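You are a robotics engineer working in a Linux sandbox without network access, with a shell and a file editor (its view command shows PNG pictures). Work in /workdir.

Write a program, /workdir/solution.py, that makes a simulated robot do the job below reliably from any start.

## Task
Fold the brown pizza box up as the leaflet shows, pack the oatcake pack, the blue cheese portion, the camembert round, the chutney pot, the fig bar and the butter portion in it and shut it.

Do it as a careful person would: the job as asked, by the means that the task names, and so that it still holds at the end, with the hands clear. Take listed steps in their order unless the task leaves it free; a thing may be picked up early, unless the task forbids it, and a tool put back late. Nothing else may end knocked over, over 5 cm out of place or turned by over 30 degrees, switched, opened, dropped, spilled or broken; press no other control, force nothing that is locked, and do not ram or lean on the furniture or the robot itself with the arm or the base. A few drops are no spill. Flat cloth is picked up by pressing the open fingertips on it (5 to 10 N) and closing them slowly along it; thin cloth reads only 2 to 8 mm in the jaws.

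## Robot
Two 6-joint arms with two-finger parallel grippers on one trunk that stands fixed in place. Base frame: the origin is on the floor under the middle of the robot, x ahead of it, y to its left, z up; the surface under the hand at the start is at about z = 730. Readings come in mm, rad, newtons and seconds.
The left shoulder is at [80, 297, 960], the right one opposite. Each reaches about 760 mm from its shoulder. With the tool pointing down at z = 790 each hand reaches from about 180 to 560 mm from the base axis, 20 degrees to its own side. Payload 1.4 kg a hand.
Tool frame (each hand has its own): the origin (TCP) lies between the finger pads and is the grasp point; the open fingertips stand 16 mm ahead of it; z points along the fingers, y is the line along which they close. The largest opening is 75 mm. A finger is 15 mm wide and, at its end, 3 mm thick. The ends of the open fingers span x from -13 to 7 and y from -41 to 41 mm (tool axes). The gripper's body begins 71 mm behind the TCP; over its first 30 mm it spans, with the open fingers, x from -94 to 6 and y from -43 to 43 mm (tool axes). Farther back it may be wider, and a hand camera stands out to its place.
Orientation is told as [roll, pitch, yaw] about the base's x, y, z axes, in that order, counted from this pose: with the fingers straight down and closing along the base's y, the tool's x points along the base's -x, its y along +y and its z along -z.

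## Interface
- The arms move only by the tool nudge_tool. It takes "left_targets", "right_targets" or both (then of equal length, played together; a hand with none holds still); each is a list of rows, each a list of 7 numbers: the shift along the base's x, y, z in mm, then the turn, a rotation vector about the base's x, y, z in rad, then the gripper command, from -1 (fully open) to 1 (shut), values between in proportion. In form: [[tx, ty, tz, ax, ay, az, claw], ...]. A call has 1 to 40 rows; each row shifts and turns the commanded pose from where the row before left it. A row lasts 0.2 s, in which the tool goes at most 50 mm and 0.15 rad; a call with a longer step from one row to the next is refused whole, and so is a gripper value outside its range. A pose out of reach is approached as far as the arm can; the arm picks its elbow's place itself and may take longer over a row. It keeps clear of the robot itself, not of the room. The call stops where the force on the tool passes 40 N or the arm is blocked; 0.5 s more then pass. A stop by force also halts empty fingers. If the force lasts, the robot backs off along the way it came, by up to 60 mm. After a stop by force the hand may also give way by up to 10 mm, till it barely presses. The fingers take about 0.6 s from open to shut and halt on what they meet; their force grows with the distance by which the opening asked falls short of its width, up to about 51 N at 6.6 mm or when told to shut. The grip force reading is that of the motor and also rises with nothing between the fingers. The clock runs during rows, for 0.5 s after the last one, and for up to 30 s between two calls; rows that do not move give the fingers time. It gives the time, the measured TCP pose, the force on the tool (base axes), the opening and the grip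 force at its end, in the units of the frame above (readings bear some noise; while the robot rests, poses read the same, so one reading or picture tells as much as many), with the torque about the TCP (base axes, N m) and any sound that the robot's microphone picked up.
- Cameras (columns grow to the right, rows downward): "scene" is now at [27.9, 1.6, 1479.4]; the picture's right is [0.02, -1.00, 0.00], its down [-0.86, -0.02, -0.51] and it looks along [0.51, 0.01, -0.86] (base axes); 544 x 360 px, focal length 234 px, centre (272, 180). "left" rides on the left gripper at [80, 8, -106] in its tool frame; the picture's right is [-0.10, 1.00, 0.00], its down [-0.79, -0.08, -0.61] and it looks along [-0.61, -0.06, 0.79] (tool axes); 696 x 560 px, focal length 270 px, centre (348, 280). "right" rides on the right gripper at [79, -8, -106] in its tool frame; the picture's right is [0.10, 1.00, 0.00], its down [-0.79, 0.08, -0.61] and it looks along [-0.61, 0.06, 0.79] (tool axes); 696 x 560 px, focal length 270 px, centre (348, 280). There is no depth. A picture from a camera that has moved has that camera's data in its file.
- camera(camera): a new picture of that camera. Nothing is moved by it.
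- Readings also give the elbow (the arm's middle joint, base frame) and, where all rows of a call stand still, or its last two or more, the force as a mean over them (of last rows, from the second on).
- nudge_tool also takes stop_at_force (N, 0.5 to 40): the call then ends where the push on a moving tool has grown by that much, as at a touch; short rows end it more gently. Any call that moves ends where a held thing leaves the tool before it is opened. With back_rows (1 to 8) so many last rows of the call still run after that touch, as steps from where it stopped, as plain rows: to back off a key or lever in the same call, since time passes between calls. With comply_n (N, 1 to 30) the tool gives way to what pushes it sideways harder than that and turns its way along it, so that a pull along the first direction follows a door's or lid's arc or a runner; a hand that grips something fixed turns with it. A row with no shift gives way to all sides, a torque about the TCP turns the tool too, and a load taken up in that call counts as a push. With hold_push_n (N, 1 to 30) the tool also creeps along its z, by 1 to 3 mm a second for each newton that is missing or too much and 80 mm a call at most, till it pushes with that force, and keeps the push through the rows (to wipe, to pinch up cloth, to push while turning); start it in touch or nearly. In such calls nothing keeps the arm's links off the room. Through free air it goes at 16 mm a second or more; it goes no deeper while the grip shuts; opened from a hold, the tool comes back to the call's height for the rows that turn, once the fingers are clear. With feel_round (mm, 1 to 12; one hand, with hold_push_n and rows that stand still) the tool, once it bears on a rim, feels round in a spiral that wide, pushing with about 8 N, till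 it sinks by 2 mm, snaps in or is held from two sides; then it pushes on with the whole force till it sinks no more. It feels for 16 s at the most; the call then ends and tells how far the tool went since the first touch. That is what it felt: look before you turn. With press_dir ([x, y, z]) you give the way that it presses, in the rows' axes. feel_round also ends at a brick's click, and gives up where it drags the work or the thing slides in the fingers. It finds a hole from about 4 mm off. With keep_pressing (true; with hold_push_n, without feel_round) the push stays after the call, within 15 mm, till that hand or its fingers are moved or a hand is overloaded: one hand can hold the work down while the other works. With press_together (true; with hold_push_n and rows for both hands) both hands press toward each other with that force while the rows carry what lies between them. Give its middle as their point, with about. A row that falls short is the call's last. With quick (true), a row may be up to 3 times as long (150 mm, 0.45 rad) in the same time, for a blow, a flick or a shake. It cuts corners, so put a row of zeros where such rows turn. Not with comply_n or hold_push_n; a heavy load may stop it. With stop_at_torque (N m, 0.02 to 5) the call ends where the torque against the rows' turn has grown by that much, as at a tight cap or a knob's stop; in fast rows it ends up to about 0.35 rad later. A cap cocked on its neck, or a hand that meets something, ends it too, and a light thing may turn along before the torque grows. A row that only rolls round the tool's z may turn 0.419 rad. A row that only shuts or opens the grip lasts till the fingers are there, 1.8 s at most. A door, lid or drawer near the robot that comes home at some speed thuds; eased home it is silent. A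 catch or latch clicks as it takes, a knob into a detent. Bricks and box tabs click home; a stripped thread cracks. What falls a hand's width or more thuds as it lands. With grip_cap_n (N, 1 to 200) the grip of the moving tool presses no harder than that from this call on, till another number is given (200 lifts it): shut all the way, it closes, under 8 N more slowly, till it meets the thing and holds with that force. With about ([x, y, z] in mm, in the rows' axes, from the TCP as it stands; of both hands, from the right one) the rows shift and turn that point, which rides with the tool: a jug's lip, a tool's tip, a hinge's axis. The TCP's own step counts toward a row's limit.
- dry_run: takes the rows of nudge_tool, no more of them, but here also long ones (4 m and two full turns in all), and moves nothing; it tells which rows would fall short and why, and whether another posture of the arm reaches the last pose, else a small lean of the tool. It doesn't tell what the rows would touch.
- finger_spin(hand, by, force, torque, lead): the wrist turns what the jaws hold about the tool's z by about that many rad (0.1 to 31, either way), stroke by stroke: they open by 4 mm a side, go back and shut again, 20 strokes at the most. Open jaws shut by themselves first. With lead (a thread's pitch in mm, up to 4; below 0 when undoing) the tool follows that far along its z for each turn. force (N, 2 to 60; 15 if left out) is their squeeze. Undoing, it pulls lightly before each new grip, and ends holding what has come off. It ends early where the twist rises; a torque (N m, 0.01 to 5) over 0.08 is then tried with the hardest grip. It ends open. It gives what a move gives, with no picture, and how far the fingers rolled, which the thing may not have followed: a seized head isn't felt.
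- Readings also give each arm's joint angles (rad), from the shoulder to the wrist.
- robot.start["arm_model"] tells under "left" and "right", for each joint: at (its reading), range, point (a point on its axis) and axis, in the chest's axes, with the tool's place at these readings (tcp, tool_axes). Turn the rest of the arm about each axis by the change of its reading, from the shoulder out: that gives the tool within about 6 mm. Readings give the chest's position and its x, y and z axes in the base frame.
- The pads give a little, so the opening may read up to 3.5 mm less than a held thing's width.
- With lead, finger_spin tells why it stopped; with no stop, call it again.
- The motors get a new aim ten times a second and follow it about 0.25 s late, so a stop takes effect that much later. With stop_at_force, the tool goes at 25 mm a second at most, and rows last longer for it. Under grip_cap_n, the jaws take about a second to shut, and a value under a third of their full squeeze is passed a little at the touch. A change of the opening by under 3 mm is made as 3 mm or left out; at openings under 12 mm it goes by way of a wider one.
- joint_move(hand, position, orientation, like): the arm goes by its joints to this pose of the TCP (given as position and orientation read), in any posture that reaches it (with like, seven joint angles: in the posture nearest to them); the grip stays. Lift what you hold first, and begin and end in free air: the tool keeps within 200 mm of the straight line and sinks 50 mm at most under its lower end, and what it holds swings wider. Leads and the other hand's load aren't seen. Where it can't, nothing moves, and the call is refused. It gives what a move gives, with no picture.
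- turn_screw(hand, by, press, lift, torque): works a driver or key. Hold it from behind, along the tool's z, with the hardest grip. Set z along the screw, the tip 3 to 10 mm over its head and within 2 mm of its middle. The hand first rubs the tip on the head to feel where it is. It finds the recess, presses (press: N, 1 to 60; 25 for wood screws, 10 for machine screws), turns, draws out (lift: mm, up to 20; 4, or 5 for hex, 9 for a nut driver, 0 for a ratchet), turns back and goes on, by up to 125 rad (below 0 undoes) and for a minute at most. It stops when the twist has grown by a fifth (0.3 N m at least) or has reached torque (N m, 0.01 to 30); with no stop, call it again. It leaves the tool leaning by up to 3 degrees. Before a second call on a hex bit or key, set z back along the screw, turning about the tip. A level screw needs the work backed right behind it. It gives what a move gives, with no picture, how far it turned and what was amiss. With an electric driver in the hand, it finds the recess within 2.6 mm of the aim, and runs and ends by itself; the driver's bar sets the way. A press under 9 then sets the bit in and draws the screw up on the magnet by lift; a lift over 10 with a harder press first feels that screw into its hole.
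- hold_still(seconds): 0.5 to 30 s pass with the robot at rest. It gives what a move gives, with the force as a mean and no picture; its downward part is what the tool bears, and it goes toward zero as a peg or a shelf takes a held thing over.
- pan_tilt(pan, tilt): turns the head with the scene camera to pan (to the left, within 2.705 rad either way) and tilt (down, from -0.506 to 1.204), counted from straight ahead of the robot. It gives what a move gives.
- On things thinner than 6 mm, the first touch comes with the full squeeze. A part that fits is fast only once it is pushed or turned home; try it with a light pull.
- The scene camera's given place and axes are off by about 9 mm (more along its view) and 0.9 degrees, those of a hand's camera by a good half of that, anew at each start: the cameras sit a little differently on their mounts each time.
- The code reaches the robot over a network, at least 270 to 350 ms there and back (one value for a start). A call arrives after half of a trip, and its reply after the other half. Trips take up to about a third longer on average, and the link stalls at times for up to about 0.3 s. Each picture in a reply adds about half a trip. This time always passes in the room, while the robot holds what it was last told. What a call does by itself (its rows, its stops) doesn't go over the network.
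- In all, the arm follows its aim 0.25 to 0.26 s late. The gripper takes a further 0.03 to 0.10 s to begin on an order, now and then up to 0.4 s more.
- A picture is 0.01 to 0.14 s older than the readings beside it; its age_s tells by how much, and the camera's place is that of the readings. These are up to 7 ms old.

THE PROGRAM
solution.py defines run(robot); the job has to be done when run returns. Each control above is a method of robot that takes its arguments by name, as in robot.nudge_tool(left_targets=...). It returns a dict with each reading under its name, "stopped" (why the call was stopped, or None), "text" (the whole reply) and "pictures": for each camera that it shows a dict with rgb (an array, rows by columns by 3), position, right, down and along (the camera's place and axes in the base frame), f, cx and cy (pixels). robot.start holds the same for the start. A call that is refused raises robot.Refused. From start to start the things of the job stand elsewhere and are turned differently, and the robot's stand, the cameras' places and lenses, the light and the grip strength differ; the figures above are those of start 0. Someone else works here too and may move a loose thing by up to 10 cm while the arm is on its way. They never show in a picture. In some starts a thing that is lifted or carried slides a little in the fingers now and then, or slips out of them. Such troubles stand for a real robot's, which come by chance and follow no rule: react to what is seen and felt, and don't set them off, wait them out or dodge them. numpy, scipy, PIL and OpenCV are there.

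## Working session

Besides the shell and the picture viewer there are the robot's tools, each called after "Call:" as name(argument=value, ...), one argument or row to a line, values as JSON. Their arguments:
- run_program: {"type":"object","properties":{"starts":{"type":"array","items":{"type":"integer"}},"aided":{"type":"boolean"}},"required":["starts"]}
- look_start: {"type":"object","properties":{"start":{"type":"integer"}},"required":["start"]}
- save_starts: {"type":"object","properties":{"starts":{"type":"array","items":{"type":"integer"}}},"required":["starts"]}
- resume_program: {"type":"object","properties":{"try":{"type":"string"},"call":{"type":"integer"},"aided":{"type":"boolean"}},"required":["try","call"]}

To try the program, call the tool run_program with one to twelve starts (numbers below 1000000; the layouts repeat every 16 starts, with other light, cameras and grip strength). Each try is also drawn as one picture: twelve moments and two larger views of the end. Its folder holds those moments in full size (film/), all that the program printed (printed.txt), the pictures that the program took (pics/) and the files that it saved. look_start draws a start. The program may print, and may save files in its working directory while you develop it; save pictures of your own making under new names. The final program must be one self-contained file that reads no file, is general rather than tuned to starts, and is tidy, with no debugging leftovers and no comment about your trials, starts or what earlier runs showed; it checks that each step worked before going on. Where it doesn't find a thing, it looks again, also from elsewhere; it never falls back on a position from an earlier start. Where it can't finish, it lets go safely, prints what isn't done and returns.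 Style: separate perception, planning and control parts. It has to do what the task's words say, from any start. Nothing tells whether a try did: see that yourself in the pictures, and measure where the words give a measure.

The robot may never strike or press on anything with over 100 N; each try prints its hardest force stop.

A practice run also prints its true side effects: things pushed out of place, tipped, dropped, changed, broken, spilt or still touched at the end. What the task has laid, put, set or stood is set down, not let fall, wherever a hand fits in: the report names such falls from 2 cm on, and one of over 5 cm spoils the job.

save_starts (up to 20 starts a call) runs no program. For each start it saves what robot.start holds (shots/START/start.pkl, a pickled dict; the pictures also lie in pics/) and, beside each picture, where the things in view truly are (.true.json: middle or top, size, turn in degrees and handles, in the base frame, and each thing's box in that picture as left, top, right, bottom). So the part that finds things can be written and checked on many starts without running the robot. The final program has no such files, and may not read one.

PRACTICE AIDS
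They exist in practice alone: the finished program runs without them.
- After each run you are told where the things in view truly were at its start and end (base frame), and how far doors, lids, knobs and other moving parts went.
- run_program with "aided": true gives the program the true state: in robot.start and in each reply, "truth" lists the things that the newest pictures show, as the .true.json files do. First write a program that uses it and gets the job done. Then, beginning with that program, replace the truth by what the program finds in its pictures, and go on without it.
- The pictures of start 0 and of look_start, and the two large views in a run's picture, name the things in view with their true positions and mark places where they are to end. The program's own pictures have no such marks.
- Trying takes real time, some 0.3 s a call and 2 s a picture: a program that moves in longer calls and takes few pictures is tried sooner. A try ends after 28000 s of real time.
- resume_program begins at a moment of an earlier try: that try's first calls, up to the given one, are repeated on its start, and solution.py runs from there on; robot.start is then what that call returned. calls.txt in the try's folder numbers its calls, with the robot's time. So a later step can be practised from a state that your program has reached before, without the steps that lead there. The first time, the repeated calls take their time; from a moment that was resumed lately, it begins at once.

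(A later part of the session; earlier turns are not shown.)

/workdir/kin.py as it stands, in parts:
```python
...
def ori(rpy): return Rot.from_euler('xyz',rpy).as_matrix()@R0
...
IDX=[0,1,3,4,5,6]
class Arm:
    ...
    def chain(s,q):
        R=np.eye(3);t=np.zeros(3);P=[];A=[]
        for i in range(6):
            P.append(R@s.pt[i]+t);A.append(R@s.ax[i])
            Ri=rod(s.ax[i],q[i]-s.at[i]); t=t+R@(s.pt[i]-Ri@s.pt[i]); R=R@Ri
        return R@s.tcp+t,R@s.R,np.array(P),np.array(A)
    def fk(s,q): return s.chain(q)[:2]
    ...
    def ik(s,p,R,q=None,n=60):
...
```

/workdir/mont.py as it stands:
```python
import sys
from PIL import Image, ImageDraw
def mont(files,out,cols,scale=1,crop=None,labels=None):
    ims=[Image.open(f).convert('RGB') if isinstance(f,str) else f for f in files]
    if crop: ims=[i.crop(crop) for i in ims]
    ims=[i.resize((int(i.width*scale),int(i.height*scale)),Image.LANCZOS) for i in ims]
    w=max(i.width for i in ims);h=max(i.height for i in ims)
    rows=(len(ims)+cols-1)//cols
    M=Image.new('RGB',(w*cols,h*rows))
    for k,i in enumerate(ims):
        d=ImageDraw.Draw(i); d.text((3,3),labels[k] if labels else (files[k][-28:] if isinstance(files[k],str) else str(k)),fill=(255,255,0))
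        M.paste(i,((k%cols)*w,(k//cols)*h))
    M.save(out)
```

```bash
cd /workdir; cat > ctl.py <<'E'
FRIC=np.array([0.0048,0.018,0.012,0.014,0.013,0.011])
KP=np.array([80,80,80,10,10,10.])
def claw_of(width): return float(np.clip(1-2*width/75.,-1,1))
def tipoff(side,width): return np.array([0,side*width/2,16.])
class Hand:
    def __init__(s,st,name):
        s.name=name; s.arm=Arm(st,name); s.read(st)
        s.cp,s.cR=s.p.copy(),s.R.copy(); s.cq=s.q.copy(); s.goal=s.q.copy(); s.lead=np.zeros(6); s.claw=-1.; s.f=np.zeros(3); s.u=s.q.copy(); s.off=np.array([0,0,16.])
    def read(s,r):
        h=s.name; s.p=np.array(r[h+'_position']); s.R=ori(r[h+'_orientation'])
        s.q,_=s.arm.ik(s.p,s.R,np.array(r[h+'_joint angles'])[IDX]); s.width=r[h+'_gripper_width']; s.force=np.array(r[h+'_ft_force']); s.mom=np.array(r[h+'_moment']); s.grip=r[h+'_gripper_force']
    def row(s,q,claw,f):
        s.claw=claw; s.f=f; s.goal=q.copy()
        p,R,P,A=s.arm.chain(q); u=q+np.cross(A,p+R@s.off-P)@f/1000/KP
        s.lead=np.clip(s.lead+6*(u-s.u),-FRIC,FRIC); s.u=u
        s.cq=np.clip(u+s.lead,s.arm.rng[:,0]+0.01,s.arm.rng[:,1]-0.01)
        p,R=s.arm.fk(s.cq)
        row=[*(p-s.cp),*Rot.from_matrix(R@s.cR.T).as_rotvec(),s.claw]; s.cp,s.cR=p,R
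        return [float(v) for v in row]
class Ctl:
    def __init__(s,robot):
        s.robot=robot; st=robot.start; s.H={h:Hand(st,h) for h in('left','right')}; s.L=s.H['left']; s.Rt=s.H['right']; s.last=st; s.n=0; s.log=[]; s.moves=[]
    def send(s,rows):
        n=max(len(v) for v in rows.values())
        for h in rows: rows[h]=rows[h]+[[0.]*6+[s.H[h].claw]]*(n-len(rows[h]))
        for k in range(0,n,40):
            r=s.robot.nudge_tool(**{h+'_targets':v[k:k+40] for h,v in rows.items()}); s.n+=1
            s.take(r)
            if r['stopped']: print('STOP',r['stopped']); break
        s.moves.append({h:(H.cq.copy(),H.q.copy(),H.force,H.mom,H.f) for h,H in s.H.items()})
        return r
    def take(s,r):
        s.last=r
        for H in s.H.values(): H.read(r)
        for k,v in r.items():
            if k not in ('stopped','text','time_s','chest position','chest axes','head pan, tilt','truth','pictures') and not k.startswith(('left_','right_')) and 'joints allow' not in k: print('EXTRA',s.n,k,v)
    def line(s,h,poses,speed=100.,turn=0.5,side=None):
        """poses: (tip, R, width, force); side picks the finger whose tip is meant"""
        H=s.H[h]; rows=[]
        for ps in poses:
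            ps=list(ps)+[None]*3; p1,R1=np.array(ps[0],float),ps[1]; c1=H.claw if ps[2] is None else claw_of(ps[2]); f1=np.zeros(3) if ps[3] is None else np.array(ps[3],float)
            c0=H.claw; f0=H.f; sd=side or 0
            p0,Ra=H.arm.fk(H.goal); p0=p0+Ra@tipoff(sd,(1-c0)*37.5); rv=Rot.from_matrix(R1@Ra.T).as_rotvec()
            n=int(max(np.linalg.norm(p1-p0)/(speed*.2),np.linalg.norm(rv)/(turn*.2),np.linalg.norm(f1-f0)/2,abs(c1-c0)*37.5/(speed*.2)))+1
            for k in range(1,n+1):
                c=c0+(c1-c0)*k/n; H.off=tipoff(sd,(1-c)*37.5); R=Rot.from_rotvec(rv*k/n).as_matrix()@Ra
                q,e=H.arm.ik(p0+(p1-p0)*k/n-R@H.off,R,H.goal)
                rows.append(H.row(q,c,f0+(f1-f0)*k/n))
            if e>1: print('IK short',h,p1,round(e,1))
        return rows
    def go(s,h,p,R,width=None,f=None,speed=150.,side=0):
        return s.send({h:s.line(h,[(p,R,width,f)],speed,side=side)})
    def pic(s,cam):
        r=s.robot.camera(camera=cam); s.n+=1; P=dict(r['pictures'][cam]); P['cam']=cam; P['truth']=r.get('truth'); P['n']=s.n
        if 'truth' in r: s.last['truth']=r['truth']
        P['hands']={h:(H.p.copy(),H.R.copy(),H.q.copy(),H.lead.copy(),H.width) for h,H in s.H.items()}
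        s.log.append(P); return P
    def say(s,h,tag=''):
        H=s.H[h]; g,Rg=H.arm.fk(H.goal); t=H.p+H.R@H.off
        print(s.n,tag,h[0],'tip',((t-s.c)@s.B).round(1),'err',((t-g-Rg@H.off)@s.B).round(1),'rot',np.degrees(Rot.from_matrix(H.R@Rg.T).as_rotvec()).round(1),'F',H.force,'w',H.width,'|',angles(s.last.get('truth')))
    def save(s): pickle.dump(s.log,open('log.pkl','wb')); pickle.dump(s.moves,open('moves.pkl','wb'))
    def frame(s,c,yaw): s.B=Rot.from_euler('z',np.radians(yaw)).as_matrix(); s.c=np.array([c[0],c[1],730.])
    def W(s,*p): return s.c+s.B@np.array(p,float)
np.set_printoptions(precision=3,suppress=True,linewidth=170)
def angles(truth):
    T={t['name'][16:]:t for t in truth or [] if t['name'].startswith('brown pizza box')}
    s=' '.join(f"{n.replace('right','R').replace('left','L').replace(' ','_')}={t['now']:.0f}" for n,t in T.items() if 'now' in t and abs(t['now'])>=.5)
    if '' in T: s+=f" box={T['']['centre']} {T['']['yaw']} t{T['']['tilt']}"
    return s
def toolR(z,y):
    z=np.array(z,float); z/=np.linalg.norm(z); y=np.array(y,float); y-=z*(y@z); y/=np.linalg.norm(y)
    return np.c_[np.cross(y,z),y,z]
d=np.radians
E
cat > e5.py <<'E'
def run(robot):
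    C=Ctl(robot); C.frame([419,-136],1.5); W=C.W; B=C.B
    RL=ori(d([0,-25,-55]))
    C.go('right',[280,-250,880],ori(d([0,0,0])))
    C.go('left',W(20,50,60),RL,75)
    for z,f in ((20,0),(8,0),(6,3),(6,6),(6,9)):
        C.go('left',W(20,50,z),RL,75,[0,0,-f],40); C.say('left',f'z{z} f{f}')
    t=d(20); R=toolR(B@[np.sin(t),0,-np.cos(t)],B@[1,0,0])
    def go(x,z,f=(0,0,0),R=R,w=75):
        C.go('right',W(x,-40,z),R,w,B@f,30 if z<55 else 120,-1); C.say('right',f'x{x:.0f} z{z:.0f}')
    go(-156,60); C.pic('scene')
    go(-156,10);go(-156,0,(0,0,-3)); C.pic('right')
    go(-143,0,(0,0,-2));go(-143,0,(2,0,-1));go(-143,0,(4,0,0)); C.pic('right')
    for a in (5,10,20,30,40):
        go(-94-49*np.cos(d(a)),49*np.sin(d(a)),(4*np.cos(d(a)),0,-4*np.sin(d(a))+1))
    C.pic('right')
    go(-160,32); C.pic('scene'); C.say('right')
    C.save()
E
cat kin.py ctl.py e5.py > solution.py
```

```text
(no output)
```

Call:
run_program(
  starts=[3],
  aided=true,
)

```text
start 3: the program ran to its end; ended at 35 s after 24 calls; force stops 0; side effects: graze is still touched; picture: runs/008_start3/film.png
truly, at the start (base frame, mm): brown pizza box middle [419.0, -136.0, 731.0], turned -179.0 degrees; oatcake pack middle [337.0, 185.0, 743.0], turned -85.0 degrees; brown pizza box inside top [419.0, -138.0, 733.0], turned -179.0 degrees; blue cheese portion middle [343.0, 109.0, 742.0], turned -85.0 degrees; camembert round middle [422.0, 192.0, 743.0], turned -85.0 degrees; chutney pot middle [428.0, 117.0, 743.0], turned -85.0 degrees; fig bar middle [506.0, 200.0, 742.0], turned -85.0 degrees; butter portion middle [513.0, 124.0, 742.0], turned -85.0 degrees; brown pizza box right front ear middle [297.0, -14.0, 731.0], turned to -0.0 degrees (shut 90.0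, open 0.0); brown pizza box right side middle [300.0, -139.0, 731.0], turned to 0.0 degrees (shut 90.0, open 0.0); brown pizza box front wall middle [415.0, -12.0, 731.0], turned to -0.0 degrees (shut 90.0, open 0.0); brown pizza box wall top middle [415.0, 15.0, 731.0], turned to -0.0 degrees (shut 90.0, open 0.0); brown pizza box inner wall middle [414.0, 43.0, 731.0], turned to 0.0 degrees (shut 90.0, open 0.0); brown pizza box right back ear middle [303.0, -262.0, 731.0], turned to 0.0 degrees (shut 90.0, open 0.0); steel tray middle [425.0, 154.0, 736.0], turned -85.0 degrees; brown pizza box left front ear middle [534.0, -8.0, 731.0], turned to -0.0 degrees (shut 90.0, open 0.0)
truly, at the end (base frame, mm): brown pizza box middle [419.0, -136.0, 731.0], turned -179.0 degrees; oatcake pack middle [337.0, 185.0, 743.0], turned -85.0 degrees; brown pizza box inside top [419.0, -138.0, 733.0], turned -179.0 degrees; blue cheese portion middle [343.0, 109.0, 742.0], turned -85.0 degrees; camembert round middle [422.0, 192.0, 743.0], turned -85.0 degrees; chutney pot middle [428.0, 117.0, 743.0], turned -85.0 degrees; fig bar middle [506.0, 200.0, 742.0], turned -85.0 degrees; butter portion middle [513.0, 124.0, 742.0], turned -85.0 degrees; brown pizza box front wall middle [415.0, -12.0, 731.0], turned to 0.0 degrees (shut 90.0, open 0.0); brown pizza box right side middle [300.0, -139.0, 731.0], turned to 0.0 degrees (shut 90.0, open 0.0); brown pizza box wall top middle [415.0, 15.0, 732.0], turned to -0.0 degrees (shut 90.0, open 0.0); brown pizza box right back ear middle [303.0, -263.0, 731.0], turned to 0.0 degrees (shut 90.0, open 0.0); brown pizza box left front ear middle [534.0, -8.0, 732.0], turned to 0.0 degrees (shut 90.0, open 0.0); brown pizza box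 left side middle [537.0, -133.0, 731.0], turned to 0.0 degrees (shut 90.0, open 0.0); brown pizza box inner wall middle [414.0, 43.0, 732.0], turned to -0.0 degrees (shut 90.0, open 0.0); brown pizza box right front ear middle [297.0, -14.0, 732.0], turned to 0.0 degrees (shut 90.0, open 0.0)
truly, parts that move: brown pizza box right front ear turns from 90 (shut) to 0 (open) degrees: -0 at the start, -0 to -0 on the way, 0 at the end; brown pizza box right side turns from 90 (shut) to 0 (open) degrees: 0 at the start, 0 to 0 on the way, 0 at the end; brown pizza box front wall turns from 90 (shut) to 0 (open) degrees: -0 at the start, -0 to -0 on the way, 0 at the end; brown pizza box wall top turns from 90 (shut) to 0 (open) degrees: -0 at the start, -0 to -0 on the way, -0 at the end; brown pizza box inner wall turns from 90 (shut) to 0 (open) degrees: 0 at the start, 0 to 0 on the way, -0 at the end; brown pizza box right back ear turns from 90 (shut) to 0 (open) degrees: 0 at the start, 0 to 0 on the way, 0 at the end; brown pizza box left front ear turns from 90 (shut) to 0 (open) degrees: -0 at the start, -0 to -0 on the way, 0 at the end; brown pizza box right lid wing turns from 90 (shut) to 0 (open) degrees: 0 at the start, 0 to 0 on the way, 0 at the end
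 t0
4 z8 f0 l tip [20.6 48.9 12.4] err [ 0.6 -1.1  4.4] rot [-0.5 -0.  -0.1] F [0.2 0.1 3.6] w 75.1 |  box=[419.0, -136.0, 731.0] -179.0 t0
5 z6 f3 l tip [20.  49.2 11.3] err [ 0.1 -0.8  5.3] rot [-0.4  0.  -0.2] F [ 3.8 -2.5  7.8] w 74.8 |  box=[419.0, -136.0, 731.0] -179.0 t0
6 z6 f6 l tip [19.8 49.9 10.3] err [-0.2 -0.1  4.3] rot [-0.2  0.1 -0.1] F [-3.4  3.8  9.9] w 74.8 |  box=[419.0, -136.0, 731.0] -179.0 t0
7 z6 f9 l tip [19.3 49.9  9.3] err [-0.7 -0.1  3.3] rot [-0.1  0.1 -0.2] F [ 1.   0.9 13. ] w 74.8 |  box=[419.0, -136.0, 731.0] -179.0 t0
8 x-156 z60 r tip [-160.6  -41.5   59.7] err [-4.6 -1.5 -0.3] rot [-0.3  0.3  1.5] F [ 1.3 -0.6  1.2] w 75.1 |  box=[419.0, -136.0, 731.0] -179.0 t0
10 x-156 z10 r tip [-161.1  -42.5    7.2] err [-5.1 -2.5 -2.8] rot [-0.5  1.  -0.4] F [ 0.6 -0.2  3.1] w 75.1 |  box=[419.0, -136.0, 731.0] -179.0 t0
11 x-156 z0 r tip [-164.8  -45.1   -1.2] err [-8.8 -5.1 -1.2] rot [-1.1  1.6  0.2] F [-2.9 -1.8 17.6] w 74.8 |  box=[419.0, -136.0, 731.0] -179.0 t0
13 x-143 z0 r tip [-163.8  -44.6   -0.8] err [-20.8  -4.6  -0.8] rot [-0.6  4.3  1. ] F [-8.7 -5.2 19.9] w 74.8 |  box=[419.0, -136.0, 731.0] -179.0 t0
14 x-143 z0 r tip [-161.9  -44.    -0.3] err [-18.9  -4.   -0.3] rot [-0.4  4.1  0.8] F [-8.6 -3.2  8. ] w 75.1 |  box=[419.0, -136.0, 731.0] -179.0 t0
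15 x-143 z0 r tip [-161.2  -43.6   -0.4] err [-18.2  -3.6  -0.4] rot [-0.2  3.9  0.7] F [-6.9 -4.1  6.2] w 75.1 |  box=[419.0, -136.0, 731.0] -179.0 t0
17 x-143 z4 r tip [-105.3  -30.9   19.7] err [37.5  9.1 15.5] rot [ 2.3 -6.6 -1.4] F [ 0.6  1.5 -2.2] w 75.1 |  box=[419.0, -136.0, 731.0] -179.0 t0
18 x-142 z9 r tip [-100.2  -30.6   23.8] err [42.1  9.4 15.3] rot [ 2.4 -7.9 -1.8] F [ 1.4  2.1 -4.3] w 75.1 |  box=[419.0, -136.0, 731.0] -179.0 t0
19 x-140 z17 r tip [-104.1  -33.    30.1] err [36.   7.  13.3] rot [ 1.9 -7.1 -1.5] F [-0.1  1.2 -4.2] w 75.1 |  box=[419.0, -136.0, 731.0] -179.0 t0
20 x-136 z24 r tip [-106.1  -35.4   34.5] err [30.4  4.6 10. ] rot [ 1.4 -6.2 -1.2] F [-0.2  1.2 -2.9] w 75.1 |  box=[419.0, -136.0, 731.0] -179.0 t0
21 x-132 z31 r tip [-107.7  -37.1   38.3] err [23.9  2.9  6.8] rot [ 0.8 -5.1 -1. ] F [-0.1  1.1 -5.3] w 75.1 |  box=[419.0, -136.0, 731.0] -179.0 t0
23 x-160 z32 r tip [-161.1  -40.3   30.7] err [-1.1 -0.3 -1.3] rot [ 0.1  0.1 -0. ] F [ 3.8 -0.2 -3.1] w 75.1 |  box=[419.0, -136.0, 731.0] -179.0 t0
24  r tip [-161.1  -40.3   30.7] err [-1.1 -0.3 -1.3] rot [ 0.1  0.1 -0. ] F [ 3.8 -0.2 -3.1] w 75.1 |  box=[419.0, -136.0, 731.0] -179.0 t0
```

```bash
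cd /workdir; cat > e6.py <<'E'
def run(robot):
    C=Ctl(robot); C.frame([419,-136],1.5); W=C.W; B=C.B
    corr=Rot.from_rotvec(d([0.6,2.0,-0.3])).as_matrix()
    def RR(t): return corr@toolR(B@[np.sin(d(t)),0,-np.cos(d(t))],B@[1,0,0])
    def go(x,z,t,w,f=(0,0,0)):
        C.go('right',W(x,-40,z),RR(t),w,B@f,30 if z<55 else 120,1); C.say('right',f'x{x:.0f} z{z:.0f} t{t} w{w}')
    C.go('left',[330,60,850],ori(d([0,-35,-90])),75)
    go(-76,60,2.3,75); C.pic('scene')
    go(-76,10,2.3,75); go(-76,2,2.3,75,(0,0,-4)); C.pic('right'); C.pic('left')
    go(-79,2,2.3,69,(0,0,-4)); go(-82,2,2.3,63,(0,0,-4)); C.pic('right'); C.pic('left')
    for t,w in ((-1,60),(-5,57),(-10,54),(-16,51),(-24,48),(-32,45)):
        go(-82-(63-w)/2,2,t,w,(0,0,-4))
        if t in (-10,-32): C.pic('right'); C.pic('left')
    go(-91,2,-32,75,(0,0,-4)); C.pic('left'); C.pic('scene'); C.say('right')
    C.save()
E
cat kin.py ctl.py e6.py > solution.py
```

```text
(no output)
```

Call:
run_program(
  starts=[3],
  aided=true,
)

```text
start 3: the program ran to its end; ended at 32 s after 24 calls; force stops 0; side effects: graze is still touched; picture: runs/009_start3/film.png
truly, at the start (base frame, mm): brown pizza box middle [419.0, -136.0, 731.0], turned -179.0 degrees; oatcake pack middle [337.0, 185.0, 743.0], turned -85.0 degrees; brown pizza box inside top [419.0, -138.0, 733.0], turned -179.0 degrees; blue cheese portion middle [343.0, 109.0, 742.0], turned -85.0 degrees; camembert round middle [422.0, 192.0, 743.0], turned -85.0 degrees; chutney pot middle [428.0, 117.0, 743.0], turned -85.0 degrees; fig bar middle [506.0, 200.0, 742.0], turned -85.0 degrees; butter portion middle [513.0, 124.0, 742.0], turned -85.0 degrees; brown pizza box right front ear middle [297.0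, -14.0, 731.0], turned to -0.0 degrees (shut 90.0, open 0.0); brown pizza box right side middle [300.0, -139.0, 731.0], turned to 0.0 degrees (shut 90.0, open 0.0); brown pizza box front wall middle [415.0, -12.0, 731.0], turned to -0.0 degrees (shut 90.0, open 0.0); brown pizza box wall top middle [415.0, 15.0, 731.0], turned to -0.0 degrees (shut 90.0, open 0.0); brown pizza box inner wall middle [414.0, 43.0, 731.0], turned to 0.0 degrees (shut 90.0, open 0.0); brown pizza box right back ear middle [303.0, -262.0, 731.0], turned to 0.0 degrees (shut 90.0, open 0.0); steel tray middle [425.0, 154.0, 736.0], turned -85.0 degrees; brown pizza box left front ear middle [534.0, -8.0, 731.0], turned to -0.0 degrees (shut 90.0, open 0.0)
truly, at the end (base frame, mm): brown pizza box middle [417.0, -136.0, 731.0], turned -179.0 degrees; oatcake pack middle [337.0, 185.0, 743.0], turned -85.0 degrees; brown pizza box inside top [417.0, -138.0, 733.0], turned -179.0 degrees; blue cheese portion middle [343.0, 109.0, 742.0], turned -85.0 degrees; camembert round middle [422.0, 192.0, 743.0], turned -85.0 degrees; chutney pot middle [428.0, 117.0, 743.0], turned -85.0 degrees; butter portion middle [513.0, 124.0, 742.0], turned -85.0 degrees; brown pizza box right side middle [298.0, -139.0, 732.0], turned to 0.9 degrees (shut 90.0, open 0.0); brown pizza box right back ear middle [302.0, -262.0, 732.0], turned to 0.1 degrees (shut 90.0, open 0.0); brown pizza box back wall middle [420.0, -260.0, 732.0], turned to 0.1 degrees (shut 90.0, open 0.0); brown pizza box inner wall middle [413.0, 43.0, 732.0], turned to -0.0 degrees (shut 90.0, open 0.0); brown pizza box right front ear middle [296.0, -14.0, 732.0], turned to -0.0 degrees (shut 90.0, open 0.0); brown pizza box wall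 top middle [413.0, 16.0, 732.0], turned to -0.0 degrees (shut 90.0, open 0.0); brown pizza box front wall middle [414.0, -12.0, 732.0], turned to 0.0 degrees (shut 90.0, open 0.0); steel tray middle [425.0, 154.0, 736.0], turned -85.0 degrees; brown pizza box right lid wing middle [314.0, -384.0, 732.0], turned to 0.0 degrees (shut 90.0, open 0.0)
truly, parts that move: brown pizza box right front ear turns from 90 (shut) to 0 (open) degrees: -0 at the start, -0 to -0 on the way, -0 at the end; brown pizza box right side turns from 90 (shut) to 0 (open) degrees: 0 at the start, 0 to 4.9 on the way, 0.9 at the end; brown pizza box front wall turns from 90 (shut) to 0 (open) degrees: -0 at the start, -0 to 0.1 on the way, 0 at the end; brown pizza box wall top turns from 90 (shut) to 0 (open) degrees: -0 at the start, -0 to -0 on the way, -0 at the end; brown pizza box inner wall turns from 90 (shut) to 0 (open) degrees: 0 at the start, 0 to 0 on the way, -0 at the end; brown pizza box right back ear turns from 90 (shut) to 0 (open) degrees: 0 at the start, 0 to 0.1 on the way, 0.1 at the end; brown pizza box left front ear turns from 90 (shut) to 0 (open) degrees: -0 at the start, -0 to -0 on the way, -0 at the end; brown pizza box back wall turns from 90 (shut) to 0 (open) degrees: -0 at the start, -0 to 0.1 on the way, 0.1 at the end
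2 x-76 z60 t2.3 w75 r tip [-82.  -40.5  56.9] err [-6.  -0.5 -3.1] rot [-0.3  1.   0.9] F [0.2 0.3 2.7] w 75.1 |  box=[419.0, -136.0, 731.0] -179.0 t0
4 x-76 z10 t2.3 w75 r tip [-78.8 -40.    7.5] err [-2.8 -0.  -2.5] rot [-0.1  0.6 -0.2] F [-1.1 -0.1  3.4] w 75.1 |  box=[419.0, -136.0, 731.0] -179.0 t0
5 x-76 z2 t2.3 w75 r tip [-82.  -43.    0.4] err [-6.  -3.  -1.6] rot [-0.8  1.2 -0.3] F [-2.1 -0.2 12.3] w 74.8 |  box=[419.0, -136.0, 731.0] -179.0 t0
8 x-79 z2 t2.3 w69 r tip [-83.  -42.7   0.3] err [-4.  -2.7 -1.7] rot [-0.7  0.8 -0.4] F [ 0.1 -0.8  9.6] w 68.7 |  box=[418.0, -136.0, 731.0] -179.0 t0
9 x-82 z2 t2.3 w63 r tip [-83.8 -42.6   0.7] err [-1.8 -2.6 -1.3] rot [-0.7  0.3 -0.5] F [-1.2 -0.7  9.3] w 62.6 |  box=[417.0, -136.0, 731.0] -178.0 t0
12 x-84 z2 t-1 w60 r tip [-86.3 -41.8   1.2] err [-2.8 -1.8 -0.8] rot [-0.5  0.9 -0.4] F [-4.6  0.   7.3] w 60.9 | R_side=5 box=[417.0, -136.0, 731.0] -178.0 t0
13 x-85 z2 t-5 w57 r tip [-87.8 -41.7   2.1] err [-2.8 -1.7  0.1] rot [-0.3  0.7 -0.3] F [-4.5 -1.9  6.7] w 56.8 | R_side=1 box=[419.0, -136.0, 731.0] -179.0 t0
14 x-86 z2 t-10 w54 r tip [-88.9 -41.6   3.4] err [-2.4 -1.6  1.4] rot [-0.6  1.   0.1] F [-5.  -0.4  8.5] w 53.4 | R_side=1 box=[418.0, -136.0, 731.0] -178.0 t0
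17 x-88 z2 t-16 w51 r tip [-89.4 -41.5   4.8] err [-1.4 -1.5  2.8] rot [-0.2  0.9  0. ] F [-4.5 -1.6  8.4] w 50.3 | R_side=1 box=[418.0, -136.0, 731.0] -178.0 t0
18 x-90 z2 t-24 w48 r tip [-89.3 -41.    6.3] err [ 0.2 -1.   4.3] rot [-0.   0.4 -0. ] F [-3.6 -0.8  8.8] w 46.9 | R_side=1 box=[417.0, -136.0, 731.0] -179.0 t0
19 x-91 z2 t-32 w45 r tip [-89.  -40.5   7.7] err [ 2.  -0.5  5.7] rot [ 0.  -0.1 -0.2] F [-2.5 -1.5  9.8] w 43.9 | R_side=1 box=[417.0, -136.0, 731.0] -179.0 t0
22 x-91 z2 t-32 w75 r tip [-89.8 -39.6   7.6] err [1.2 0.4 5.6] rot [ 0.3  0.1 -0.6] F [ 5.1 -0.9  5.8] w 74.8 | R_side=1 box=[417.0, -136.0, 731.0] -179.0 t0
24  r tip [-89.8 -39.6   7.6] err [1.2 0.4 5.6] rot [ 0.3  0.1 -0.6] F [ 5.1 -0.9  5.8] w 74.8 | R_side=1 box=[417.0, -136.0, 731.0] -179.0 t0
```

```bash
cd /workdir; cat > show.py <<'E'
import sys,pickle
from mont import *
run=sys.argv[1]; L=pickle.load(open(f'/workdir/runs/{run}/log.pkl','rb'))
sel=[int(v) for v in sys.argv[2].split(',')] if len(sys.argv)>2 and sys.argv[2]!='all' else range(len(L))
sc=float(sys.argv[3]) if len(sys.argv)>3 else .7
crop=eval(sys.argv[4]) if len(sys.argv)>4 else None
ims=[(Image.fromarray(L[i]['rgb']).rotate(180) if L[i]['cam']!='scene' else Image.fromarray(L[i]['rgb'])) for i in sel]
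w=(crop[2]-crop[0] if crop else 696)*sc
mont(ims,'/workdir/v/m.png',min(len(ims),int(2000//w)),sc,crop=crop,labels=[f"{i} n{L[i]['n']} {L[i]['cam']}" for i in sel])
E
python3 show.py 009_start3 1,3,5,7,2,4,6,8 1.2 "(150,230,550,480)"
```

```text
(no output)
```

View /workdir/v/m.png

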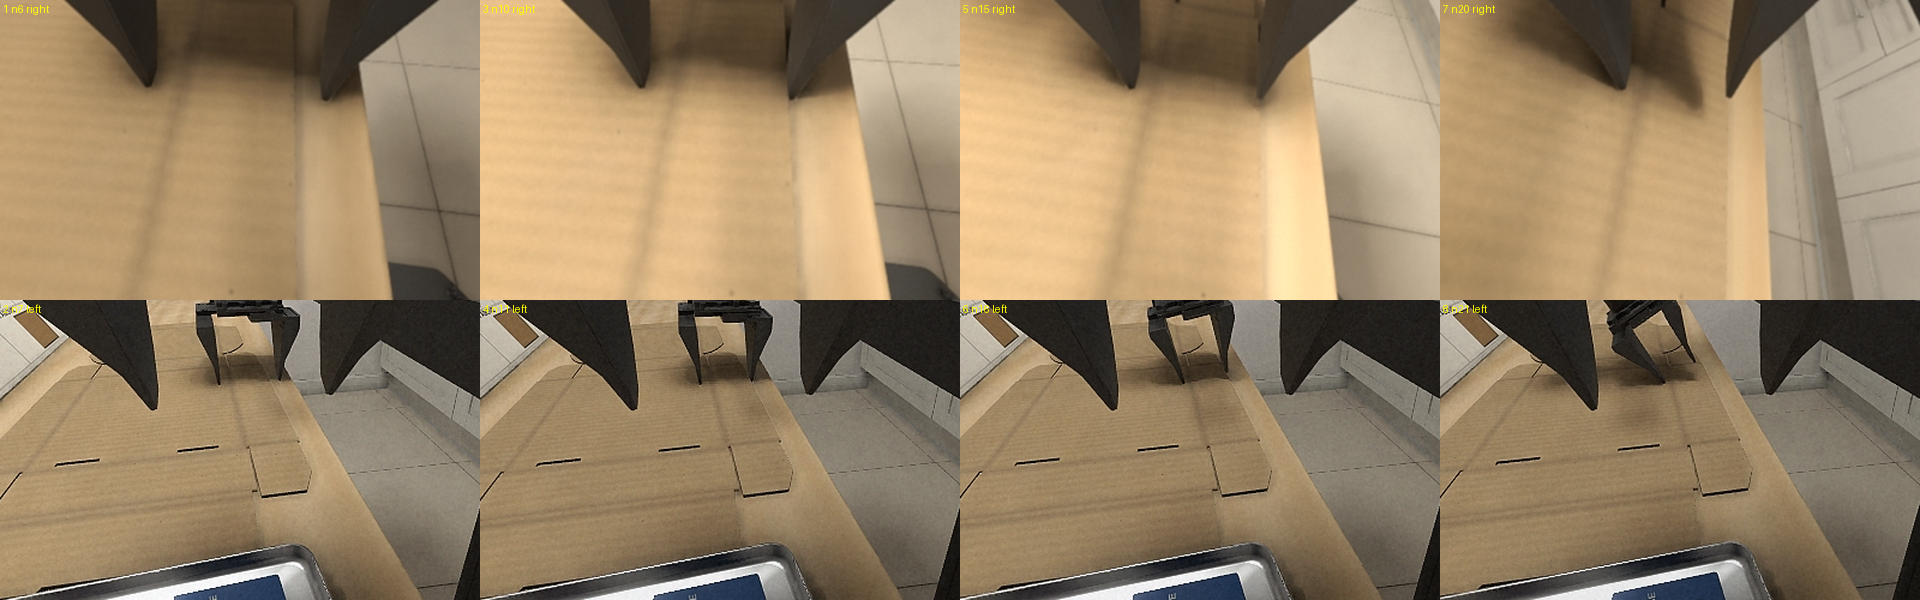

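```bash
cd /workdir; sed -i "s/'w',H.width,'|'/'w',H.width,'g',H.grip,'|'/" ctl.py; cat > e7.py <<'E'
def run(robot):
    C=Ctl(robot); C.frame([419,-136],1.5); W=C.W; B=C.B
    corr=Rot.from_rotvec(d([0.6,2.0,-0.3])).as_matrix()
    def RR(t): return corr@toolR(B@[np.sin(d(t)),0,-np.cos(d(t))],B@[1,0,0])
    def go(x,z,t,w,f=(0,0,0),sp=30,say=True):
        C.send({'right':C.line('right',[(W(x,-40,z),RR(t),w,B@f)],sp if z<55 else 120,side=1,turn=0.6)})
        if say: C.say('right',f'x{x:.0f} z{z:.0f} t{t} w{w}')
    C.go('left',[330,60,850],ori(d([0,-35,-90])),75)
    go(-74,60,2.3,75); C.pic('scene'); C.pic('left')
    for N,t1,dw in ((8,-6,6),(8,-14,10),(8,-25,14),(14,-25,14),(14,-40,18)):
        b=[t for t in C.last['truth'] if t['name']=='brown pizza box'][0]; C.frame(b['centre'],b['yaw']+180.3)
        print('trial',N,t1,dw)
        go(-74,10,2.3,75,say=False); go(-74,2,2.3,75,(0,0,-N),say=False)
        go(-80,2,2.3,61,(0,0,-N))
        go(-80-dw/2,2,t1,61-dw,(0,0,-N),sp=100)
        C.pic('left')
        go(-80-dw/2,2,t1,75,(0,0,-N),sp=100)
        go(-74,30,2.3,75,say=False)
    C.save()
E
cat kin.py ctl.py e7.py > solution.py
```

```text
(no output)
```

Call:
run_program(
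  starts=[3],
  aided=true,
)

```text
start 3: the program ran to its end; ended at 63 s after 39 calls; force stops 0; side effects: none; picture: runs/010_start3/film.png
truly, at the start (base frame, mm): brown pizza box middle [419.0, -136.0, 731.0], turned -179.0 degrees; oatcake pack middle [337.0, 185.0, 743.0], turned -85.0 degrees; brown pizza box inside top [419.0, -138.0, 733.0], turned -179.0 degrees; blue cheese portion middle [343.0, 109.0, 742.0], turned -85.0 degrees; camembert round middle [422.0, 192.0, 743.0], turned -85.0 degrees; chutney pot middle [428.0, 117.0, 743.0], turned -85.0 degrees; fig bar middle [506.0, 200.0, 742.0], turned -85.0 degrees; butter portion middle [513.0, 124.0, 742.0], turned -85.0 degrees; brown pizza box right front ear middle [297.0, -14.0, 731.0], turned to -0.0 degrees (shut 90.0, open 0.0); brown pizza box right side middle [300.0, -139.0, 731.0], turned to 0.0 degrees (shut 90.0, open 0.0); brown pizza box front wall middle [415.0, -12.0, 731.0], turned to -0.0 degrees (shut 90.0, open 0.0); brown pizza box wall top middle [415.0, 15.0, 731.0], turned to -0.0 degrees (shut 90.0, open 0.0); brown pizza box inner wall middle [414.0, 43.0, 731.0], turned to 0.0 degrees (shut 90.0, open 0.0); brown pizza box right back ear middle [303.0, -262.0, 731.0], turned to 0.0 degrees (shut 90.0, open 0.0); steel tray middle [425.0, 154.0, 736.0], turned -85.0 degrees; brown pizza box left front ear middle [534.0, -8.0, 731.0], turned to -0.0 degrees (shut 90.0, open 0.0)
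truly, at the end (base frame, mm): brown pizza box middle [431.0, -136.0, 731.0], turned -178.0 degrees; oatcake pack middle [337.0, 185.0, 743.0], turned -85.0 degrees; brown pizza box inside top [431.0, -138.0, 733.0], turned -178.0 degrees; blue cheese portion middle [343.0, 109.0, 742.0], turned -85.0 degrees; camembert round middle [422.0, 192.0, 743.0], turned -85.0 degrees; chutney pot middle [428.0, 117.0, 743.0], turned -85.0 degrees; butter portion middle [513.0, 124.0, 742.0], turned -85.0 degrees; brown pizza box right side middle [313.0, -139.0, 732.0], turned to 0.5 degrees (shut 90.0, open 0.0); brown pizza box right back ear middle [316.0, -262.0, 732.0], turned to 0.2 degrees (shut 90.0, open 0.0); brown pizza box back wall middle [435.0, -260.0, 732.0], turned to 0.1 degrees (shut 90.0, open 0.0); brown pizza box right front ear middle [309.0, -14.0, 732.0], turned to 0.2 degrees (shut 90.0, open 0.0); brown pizza box inner wall middle [426.0, 43.0, 732.0], turned to -0.1 degrees (shut 90.0, open 0.0); brown pizza box wall top middle [427.0, 16.0, 732.0], turned to -0.1 degrees (shut 90.0, open 0.0); steel tray middle [425.0, 154.0, 736.0], turned -85.0 degrees; brown pizza box front wall middle [428.0, -12.0, 732.0], turned to 0.5 degrees (shut 90.0, open 0.0); brown pizza box right lid wing middle [330.0, -385.0, 732.0], turned to 0.0 degrees (shut 90.0, open 0.0)
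truly, parts that move: brown pizza box right front ear turns from 90 (shut) to 0 (open) degrees: -0 at the start, -0 to 0.2 on the way, 0.2 at the end; brown pizza box right side turns from 90 (shut) to 0 (open) degrees: 0 at the start, 0 to 10.4 on the way, 0.5 at the end; brown pizza box front wall turns from 90 (shut) to 0 (open) degrees: -0 at the start, -0 to 0.6 on the way, 0.5 at the end; brown pizza box wall top turns from 90 (shut) to 0 (open) degrees: -0 at the start, -0.1 to -0 on the way, -0.1 at the end; brown pizza box inner wall turns from 90 (shut) to 0 (open) degrees: 0 at the start, -0.1 to 0 on the way, -0.1 at the end; brown pizza box right back ear turns from 90 (shut) to 0 (open) degrees: 0 at the start, 0 to 0.2 on the way, 0.2 at the end; brown pizza box left front ear turns from 90 (shut) to 0 (open) degrees: -0 at the start, -0 to -0 on the way, -0 at the end; brown pizza box back wall turns from 90 (shut) to 0 (open) degrees: -0 at the start, -0 to 0.2 on the way, 0.1 at the end
8.0 t0
8 x-83 z2 t-6 w55 r tip [-87.6 -44.1   2. ] err [-4.6 -4.1 -0. ] rot [-0.8  1.2 -0.6] F [-5.4 -1.4 13.2] w 55.8 g 3.8 | R_side=10 box=[420.0, -136.0, 731.0] -179.0 t0
10 x-83 z2 t-6 w75 r tip [-87.5 -42.9   2. ] err [-4.5 -2.9 -0. ] rot [-0.3  1.3 -0.3] F [ 2.3 -2.4  9.2] w 74.8 g 0.0 |  box=[420.0, -136.0, 731.0] -179.0 t0
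trial 8 -14 10
14 x-80 z2 t2.3 w61 r tip [-85.  -44.8   0.4] err [-5.  -4.8 -1.6] rot [-1.4  1.3  0. ] F [-4.8 -1.5 12.8] w 61.5 g 4.2 | R_side=1 box=[419.0, -136.0, 731.0] -179.0 t0
15 x-85 z2 t-14 w51 r tip [-89.7 -43.4   3.8] err [-4.7 -3.4  1.8] rot [-0.8  0.9  0.2] F [-3.  -1.8 11.6] w 50.7 g 0.2 | front_wall=0 box=[423.0, -136.0, 731.0] -178.0 t0
17 x-85 z2 t-14 w75 r tip [-90.3 -42.6   3.6] err [-5.3 -2.6  1.6] rot [-0.4  1.  -0.4] F [ 3.4 -3.1  8.3] w 74.8 g 0.0 | front_wall=0 box=[423.0, -136.0, 731.0] -178.0 t0
trial 8 -25 14
21 x-80 z2 t2.3 w61 r tip [-84.9 -43.4   0.2] err [-4.9 -3.4 -1.8] rot [-1.4  1.  -0.1] F [-4.9 -1.  12.9] w 62.6 g 9.7 | R_side=1 front_wall=0 box=[422.0, -136.0, 731.0] -178.0 t0
22 x-87 z2 t-25 w47 r tip [-90.3 -42.2   5.9] err [-3.3 -2.2  3.9] rot [-0.5  0.5  0. ] F [-2.7 -1.1 12.4] w 46.6 g 0.1 | front_wall=0 box=[428.0, -136.0, 731.0] -178.0 t0
24 x-87 z2 t-25 w75 r tip [-90.9 -41.2   5.5] err [-3.9 -1.2  3.5] rot [ 0.   1.  -0.1] F [ 3.1 -2.5  8.5] w 74.5 g 0.1 | front_wall=0 box=[428.0, -136.0, 731.0] -178.0 t0
trial 14 -25 14
28 x-80 z2 t2.3 w61 r tip [-89.1 -47.1  -0. ] err [-9.1 -7.1 -2. ] rot [-2.   2.   0.1] F [-4.8 -1.3 22. ] w 60.9 g 0.0 | front_wall=0 box=[428.0, -136.0, 731.0] -178.0 t0
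29 x-87 z2 t-25 w47 r tip [-89.3 -44.8   5.1] err [-2.3 -4.8  3.1] rot [-1.   0.9  0.4] F [-2.4 -1.5 17.9] w 46.2 g 0.0 | R_side=1 front_wall=0 box=[429.0, -136.0, 731.0] -178.0 t0
31 x-87 z2 t-25 w75 r tip [-89.9 -44.3   5. ] err [-2.9 -4.3  3. ] rot [-1.   1.1 -0.1] F [ 3.3 -2.  13.3] w 74.1 g 0.1 | R_side=1 front_wall=0 box=[429.0, -136.0, 731.0] -178.0 t0
trial 14 -40 18
35 x-80 z2 t2.3 w61 r tip [-86.4 -46.5   0.1] err [-6.4 -6.5 -1.9] rot [-1.8  1.3 -0.5] F [-4.9 -1.8 20.3] w 60.9 g 0.0 | R_side=1 front_wall=0 box=[428.0, -136.0, 731.0] -178.0 t0
36 x-89 z2 t-40 w43 r tip [-88.1 -43.5   7.8] err [ 0.9 -3.5  5.8] rot [-0.5  0.1  0.3] F [-3.  -1.9 18. ] w 44.9 g 0.0 | front_wall=1 box=[432.0, -136.0, 731.0] -178.0 t0
38 x-89 z2 t-40 w75 r tip [-87.5 -43.2   7. ] err [ 1.5 -3.2  5. ] rot [-0.4  0.3 -0.1] F [ 4.6 -1.3 13.7] w 73.8 g 0.1 | R_side=0 front_wall=0 box=[431.0, -136.0, 731.0] -178.0 t0
```

```bash
cd /workdir; cat >> ctl.py <<'E'
def reframe(C):
    b=[t for t in C.last['truth'] if t['name']=='brown pizza box'][0]; C.frame(b['centre'],b['yaw']+180.)
E
cat > e8.py <<'E'
def run(robot):
    C=Ctl(robot); C.frame([419,-136],1.5); W=C.W
    R=ori(d([0,0,0]))
    C.go('right',W(0,-70,60),R,75); C.pic('scene')
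    C.go('right',W(0,-70,8),R,75,speed=60); C.go('right',W(0,-70,2),R,75,[0,0,-3],speed=40);C.say('right')
    C.go('right',W(-60,-70,2),R,75,[-1,0,-3],speed=40);C.say('right')
    C.go('right',W(-60,-70,30),R,75,speed=40);C.say('right'); reframe(C)
    C.go('right',W(-100,-120,100),ori(d([0,0,90])),75)
    RL=ori(d([0,-25,-55]))
    C.go('left',W(50,60,60),RL,75);C.go('left',W(50,60,10),RL,75,speed=60); C.go('left',W(50,60,8),RL,75,[0,0,-7],40); C.say('left'); reframe(C); B=C.B
    def RR(t): return toolR(B@[np.sin(d(t)),0,-np.cos(d(t))],B@[1,0,0])
    def go(x,z,t=20,w=75,f=(0,0,0),sp=50,say=True):
        C.send({'right':C.line('right',[(W(x,-40,z),RR(t),w,B@f)],sp,side=-1,turn=0.6)})
        if say: C.say('right',f'x{x:.0f} z{z:.0f} t{t} w{w}')
    go(-160,40,sp=100);go(-160,-22); C.pic('scene');C.pic('left')
    for path in ([(-132,-22),(-130,-10)],[(-132,-22),(-128,0)],[(-132,-22),(-126,0),(-120,12)],[(-150,-22),(-132,-22),(-126,0),(-110,20)],[(-150,0),(-126,0),(-97,25)],[(-150,10),(-120,10),(-85,28)],[(-150,10),(-110,20),(-70,22)]):
        for p in path[:-1]: go(*p,say=False)
        go(*path[-1]); C.pic('left') if path[-1][0]>-100 else None
        go(-160,max(path[-1][1]-15,-22)); go(-160,-22,say=False)
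    C.pic('right')
    C.save()
E
cat kin.py ctl.py e8.py > solution.py
```

```text
(no output)
```

Call:
run_program(
  starts=[3],
  aided=true,
)

```text
start 3: the program ran to its end; ended at 87 s after 52 calls; force stops 0; side effects: graze is still touched; picture: runs/011_start3/film.png
truly, at the start (base frame, mm): brown pizza box middle [419.0, -136.0, 731.0], turned -179.0 degrees; oatcake pack middle [337.0, 185.0, 743.0], turned -85.0 degrees; brown pizza box inside top [419.0, -138.0, 733.0], turned -179.0 degrees; blue cheese portion middle [343.0, 109.0, 742.0], turned -85.0 degrees; camembert round middle [422.0, 192.0, 743.0], turned -85.0 degrees; chutney pot middle [428.0, 117.0, 743.0], turned -85.0 degrees; fig bar middle [506.0, 200.0, 742.0], turned -85.0 degrees; butter portion middle [513.0, 124.0, 742.0], turned -85.0 degrees; brown pizza box right front ear middle [297.0, -14.0, 731.0], turned to -0.0 degrees (shut 90.0, open 0.0); brown pizza box right side middle [300.0, -139.0, 731.0], turned to 0.0 degrees (shut 90.0, open 0.0); brown pizza box front wall middle [415.0, -12.0, 731.0], turned to -0.0 degrees (shut 90.0, open 0.0); brown pizza box wall top middle [415.0, 15.0, 731.0], turned to -0.0 degrees (shut 90.0, open 0.0); brown pizza box inner wall middle [414.0, 43.0, 731.0], turned to 0.0 degrees (shut 90.0, open 0.0); brown pizza box right back ear middle [303.0, -262.0, 731.0], turned to 0.0 degrees (shut 90.0, open 0.0); steel tray middle [425.0, 154.0, 736.0], turned -85.0 degrees; brown pizza box left front ear middle [534.0, -8.0, 731.0], turned to -0.0 degrees (shut 90.0, open 0.0)
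truly, at the end (base frame, mm): brown pizza box middle [395.0, -136.0, 731.0], turned -178.0 degrees; oatcake pack middle [337.0, 186.0, 743.0], turned -85.0 degrees; brown pizza box inside top [395.0, -138.0, 733.0], turned -178.0 degrees; blue cheese portion middle [343.0, 111.0, 742.0], turned -85.0 degrees; chutney pot middle [428.0, 117.0, 743.0], turned -85.0 degrees; butter portion middle [512.0, 124.0, 742.0], turned -85.0 degrees; brown pizza box right side middle [276.0, -140.0, 731.0], turned to 0.0 degrees (shut 90.0, open 0.0); brown pizza box front wall middle [391.0, -12.0, 732.0], turned to 0.2 degrees (shut 90.0, open 0.0); brown pizza box right back ear middle [280.0, -263.0, 732.0], turned to 0.5 degrees (shut 90.0, open 0.0); brown pizza box left front ear middle [510.0, -8.0, 732.0], turned to 0.0 degrees (shut 90.0, open 0.0); brown pizza box wall top middle [391.0, 15.0, 732.0], turned to 0.0 degrees (shut 90.0, open 0.0); brown pizza box left side middle [514.0, -133.0, 732.0], turned to 0.0 degrees (shut 90.0, open 0.0); brown pizza box inner wall middle [390.0, 43.0, 732.0], turned to 0.0 degrees (shut 90.0, open 0.0); brown pizza box back wall middle [399.0, -260.0, 732.0], turned to 0.0 degrees (shut 90.0, open 0.0); brown pizza box right front ear middle [273.0, -15.0, 732.0], turned to 0.2 degrees (shut 90.0, open 0.0); brown pizza box right lid wing middle [294.0, -385.0, 732.0], turned to 0.0 degrees (shut 90.0, open 0.0)
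truly, parts that move: brown pizza box right front ear turns from 90 (shut) to 0 (open) degrees: -0 at the start, -0 to 0.2 on the way, 0.2 at the end; brown pizza box right side turns from 90 (shut) to 0 (open) degrees: 0 at the start, -0.1 to 0.1 on the way, 0 at the end; brown pizza box front wall turns from 90 (shut) to 0 (open) degrees: -0 at the start, -0 to 0.2 on the way, 0.2 at the end; brown pizza box wall top turns from 90 (shut) to 0 (open) degrees: -0 at the start, -0 to -0 on the way, 0 at the end; brown pizza box inner wall turns from 90 (shut) to 0 (open) degrees: 0 at the start, 0 to 0 on the way, 0 at the end; brown pizza box right back ear turns from 90 (shut) to 0 (open) degrees: 0 at the start, 0 to 0.6 on the way, 0.5 at the end; brown pizza box left front ear turns from 90 (shut) to 0 (open) degrees: -0 at the start, -0 to -0 on the way, 0 at the end; brown pizza box back wall turns from 90 (shut) to 0 (open) degrees: -0 at the start, -0 to 0.1 on the way, 0 at the end
2 t20 w75 r tip [-169.3  -44.1  -25.1] err [-9.3 -4.1 -3.1] rot [-0.6  1.4 -0.5] F [0.4 0.  2.8] w 75.1 g 0.0 |  box=[395.0, -136.0, 731.0] -178.0 t0
16 x-130 z-10 t20 w75 r tip [-152.8  -42.1  -14.9] err [-22.8  -2.1  -4.9] rot [-0.   4.1  1. ] F [-2.3 -0.1 -7.2] w 75.1 g 0.0 |  box=[395.0, -136.0, 731.0] -178.0 t0
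17 x-160 z-22 t20 w75 r tip [-167.5  -43.6  -23.9] err [-7.5 -3.6 -1.9] rot [-0.3  1.   0.2] F [ 0.9 -0.9  2.7] w 75.1 g 0.0 |  box=[395.0, -136.0, 731.0] -178.0 t0
20 x-128 z0 t20 w75 r tip [-152.4  -41.6   -6.3] err [-24.4  -1.6  -6.3] rot [0.2 4.4 1.4] F [-3.   1.8 -5.7] w 75.1 g 0.2 |  box=[395.0, -136.0, 731.0] -178.0 t0
21 x-160 z-15 t20 w75 r tip [-169.1  -43.5  -18.7] err [-9.1 -3.5 -3.7] rot [-0.3  1.4 -0. ] F [ 1.2 -1.6  2.6] w 75.1 g 0.1 |  box=[395.0, -136.0, 731.0] -178.0 t0
25 x-120 z12 t20 w75 r tip [-119.6  -34.1   15.8] err [0.4 5.9 3.8] rot [1.4 0.1 0.5] F [-0.7  2.2 -2.3] w 75.1 g 0.0 |  box=[395.0, -136.0, 731.0] -178.0 t0
26 x-160 z-3 t20 w75 r tip [-163.9  -42.    -4. ] err [-3.9 -2.  -1. ] rot [-0.1  0.2 -0.1] F [ 1.7 -2.1  2.1] w 75.1 g 0.2 |  box=[395.0, -136.0, 731.0] -178.0 t0
31 x-110 z20 t20 w75 r tip [-110.7  -34.3   21.9] err [-0.7  5.7  1.9] rot [ 1.6 -0.2  0.5] F [-0.3  1.7 -3.8] w 75.1 g 0.0 |  box=[395.0, -136.0, 731.0] -178.0 t0
32 x-160 z5 t20 w75 r tip [-164.3  -41.8    4.2] err [-4.3 -1.8 -0.8] rot [-0.3  0.4  0.2] F [ 3.8  0.  -2.6] w 75.1 g 0.0 |  box=[395.0, -136.0, 731.0] -178.0 t0
36 x-97 z25 t20 w75 r tip [-96.7 -36.1  27.2] err [0.3 3.9 2.2] rot [ 1.4 -0.3  0.3] F [ 0.5  1.5 -4.8] w 75.1 g 0.0 | R_back_ear=1 box=[395.0, -136.0, 731.0] -178.0 t0
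38 x-160 z10 t20 w75 r tip [-164.   -41.8    9.3] err [-4.  -1.8 -0.7] rot [-0.1  0.4  0.1] F [ 3.4 -0.1 -2.1] w 75.1 g 0.1 | R_back_ear=1 box=[395.0, -136.0, 731.0] -178.0 t0
42 x-85 z28 t20 w75 r tip [-85.3 -38.8  28. ] err [-0.3  1.2 -0. ] rot [ 0.2 -0.5 -0.3] F [-3.2 -0.6  0.6] w 75.1 g 0.2 | R_back_ear=1 box=[395.0, -136.0, 731.0] -178.0 t0
44 x-160 z13 t20 w75 r tip [-163.1  -41.4   13.8] err [-3.1 -1.4  0.8] rot [-0.2  0.6 -0. ] F [ 4.7  0.4 -2.9] w 75.1 g 0.0 | R_back_ear=1 box=[395.0, -136.0, 731.0] -178.0 t0
48 x-70 z22 t20 w75 r tip [-71.1 -38.3  20.8] err [-1.1  1.7 -1.2] rot [ 0.1  0.2 -0.1] F [-4.9  0.1  2. ] w 75.1 g 0.1 | R_back_ear=0 box=[395.0, -136.0, 731.0] -178.0 t0
50 x-160 z7 t20 w75 r tip [-162.6  -40.9    6.3] err [-2.6 -0.9 -0.7] rot [-0.1  0.5  0.1] F [ 3.3  0.1 -2.3] w 75.1 g 0.0 | R_back_ear=0 box=[395.0, -136.0, 731.0] -178.0 t0
```

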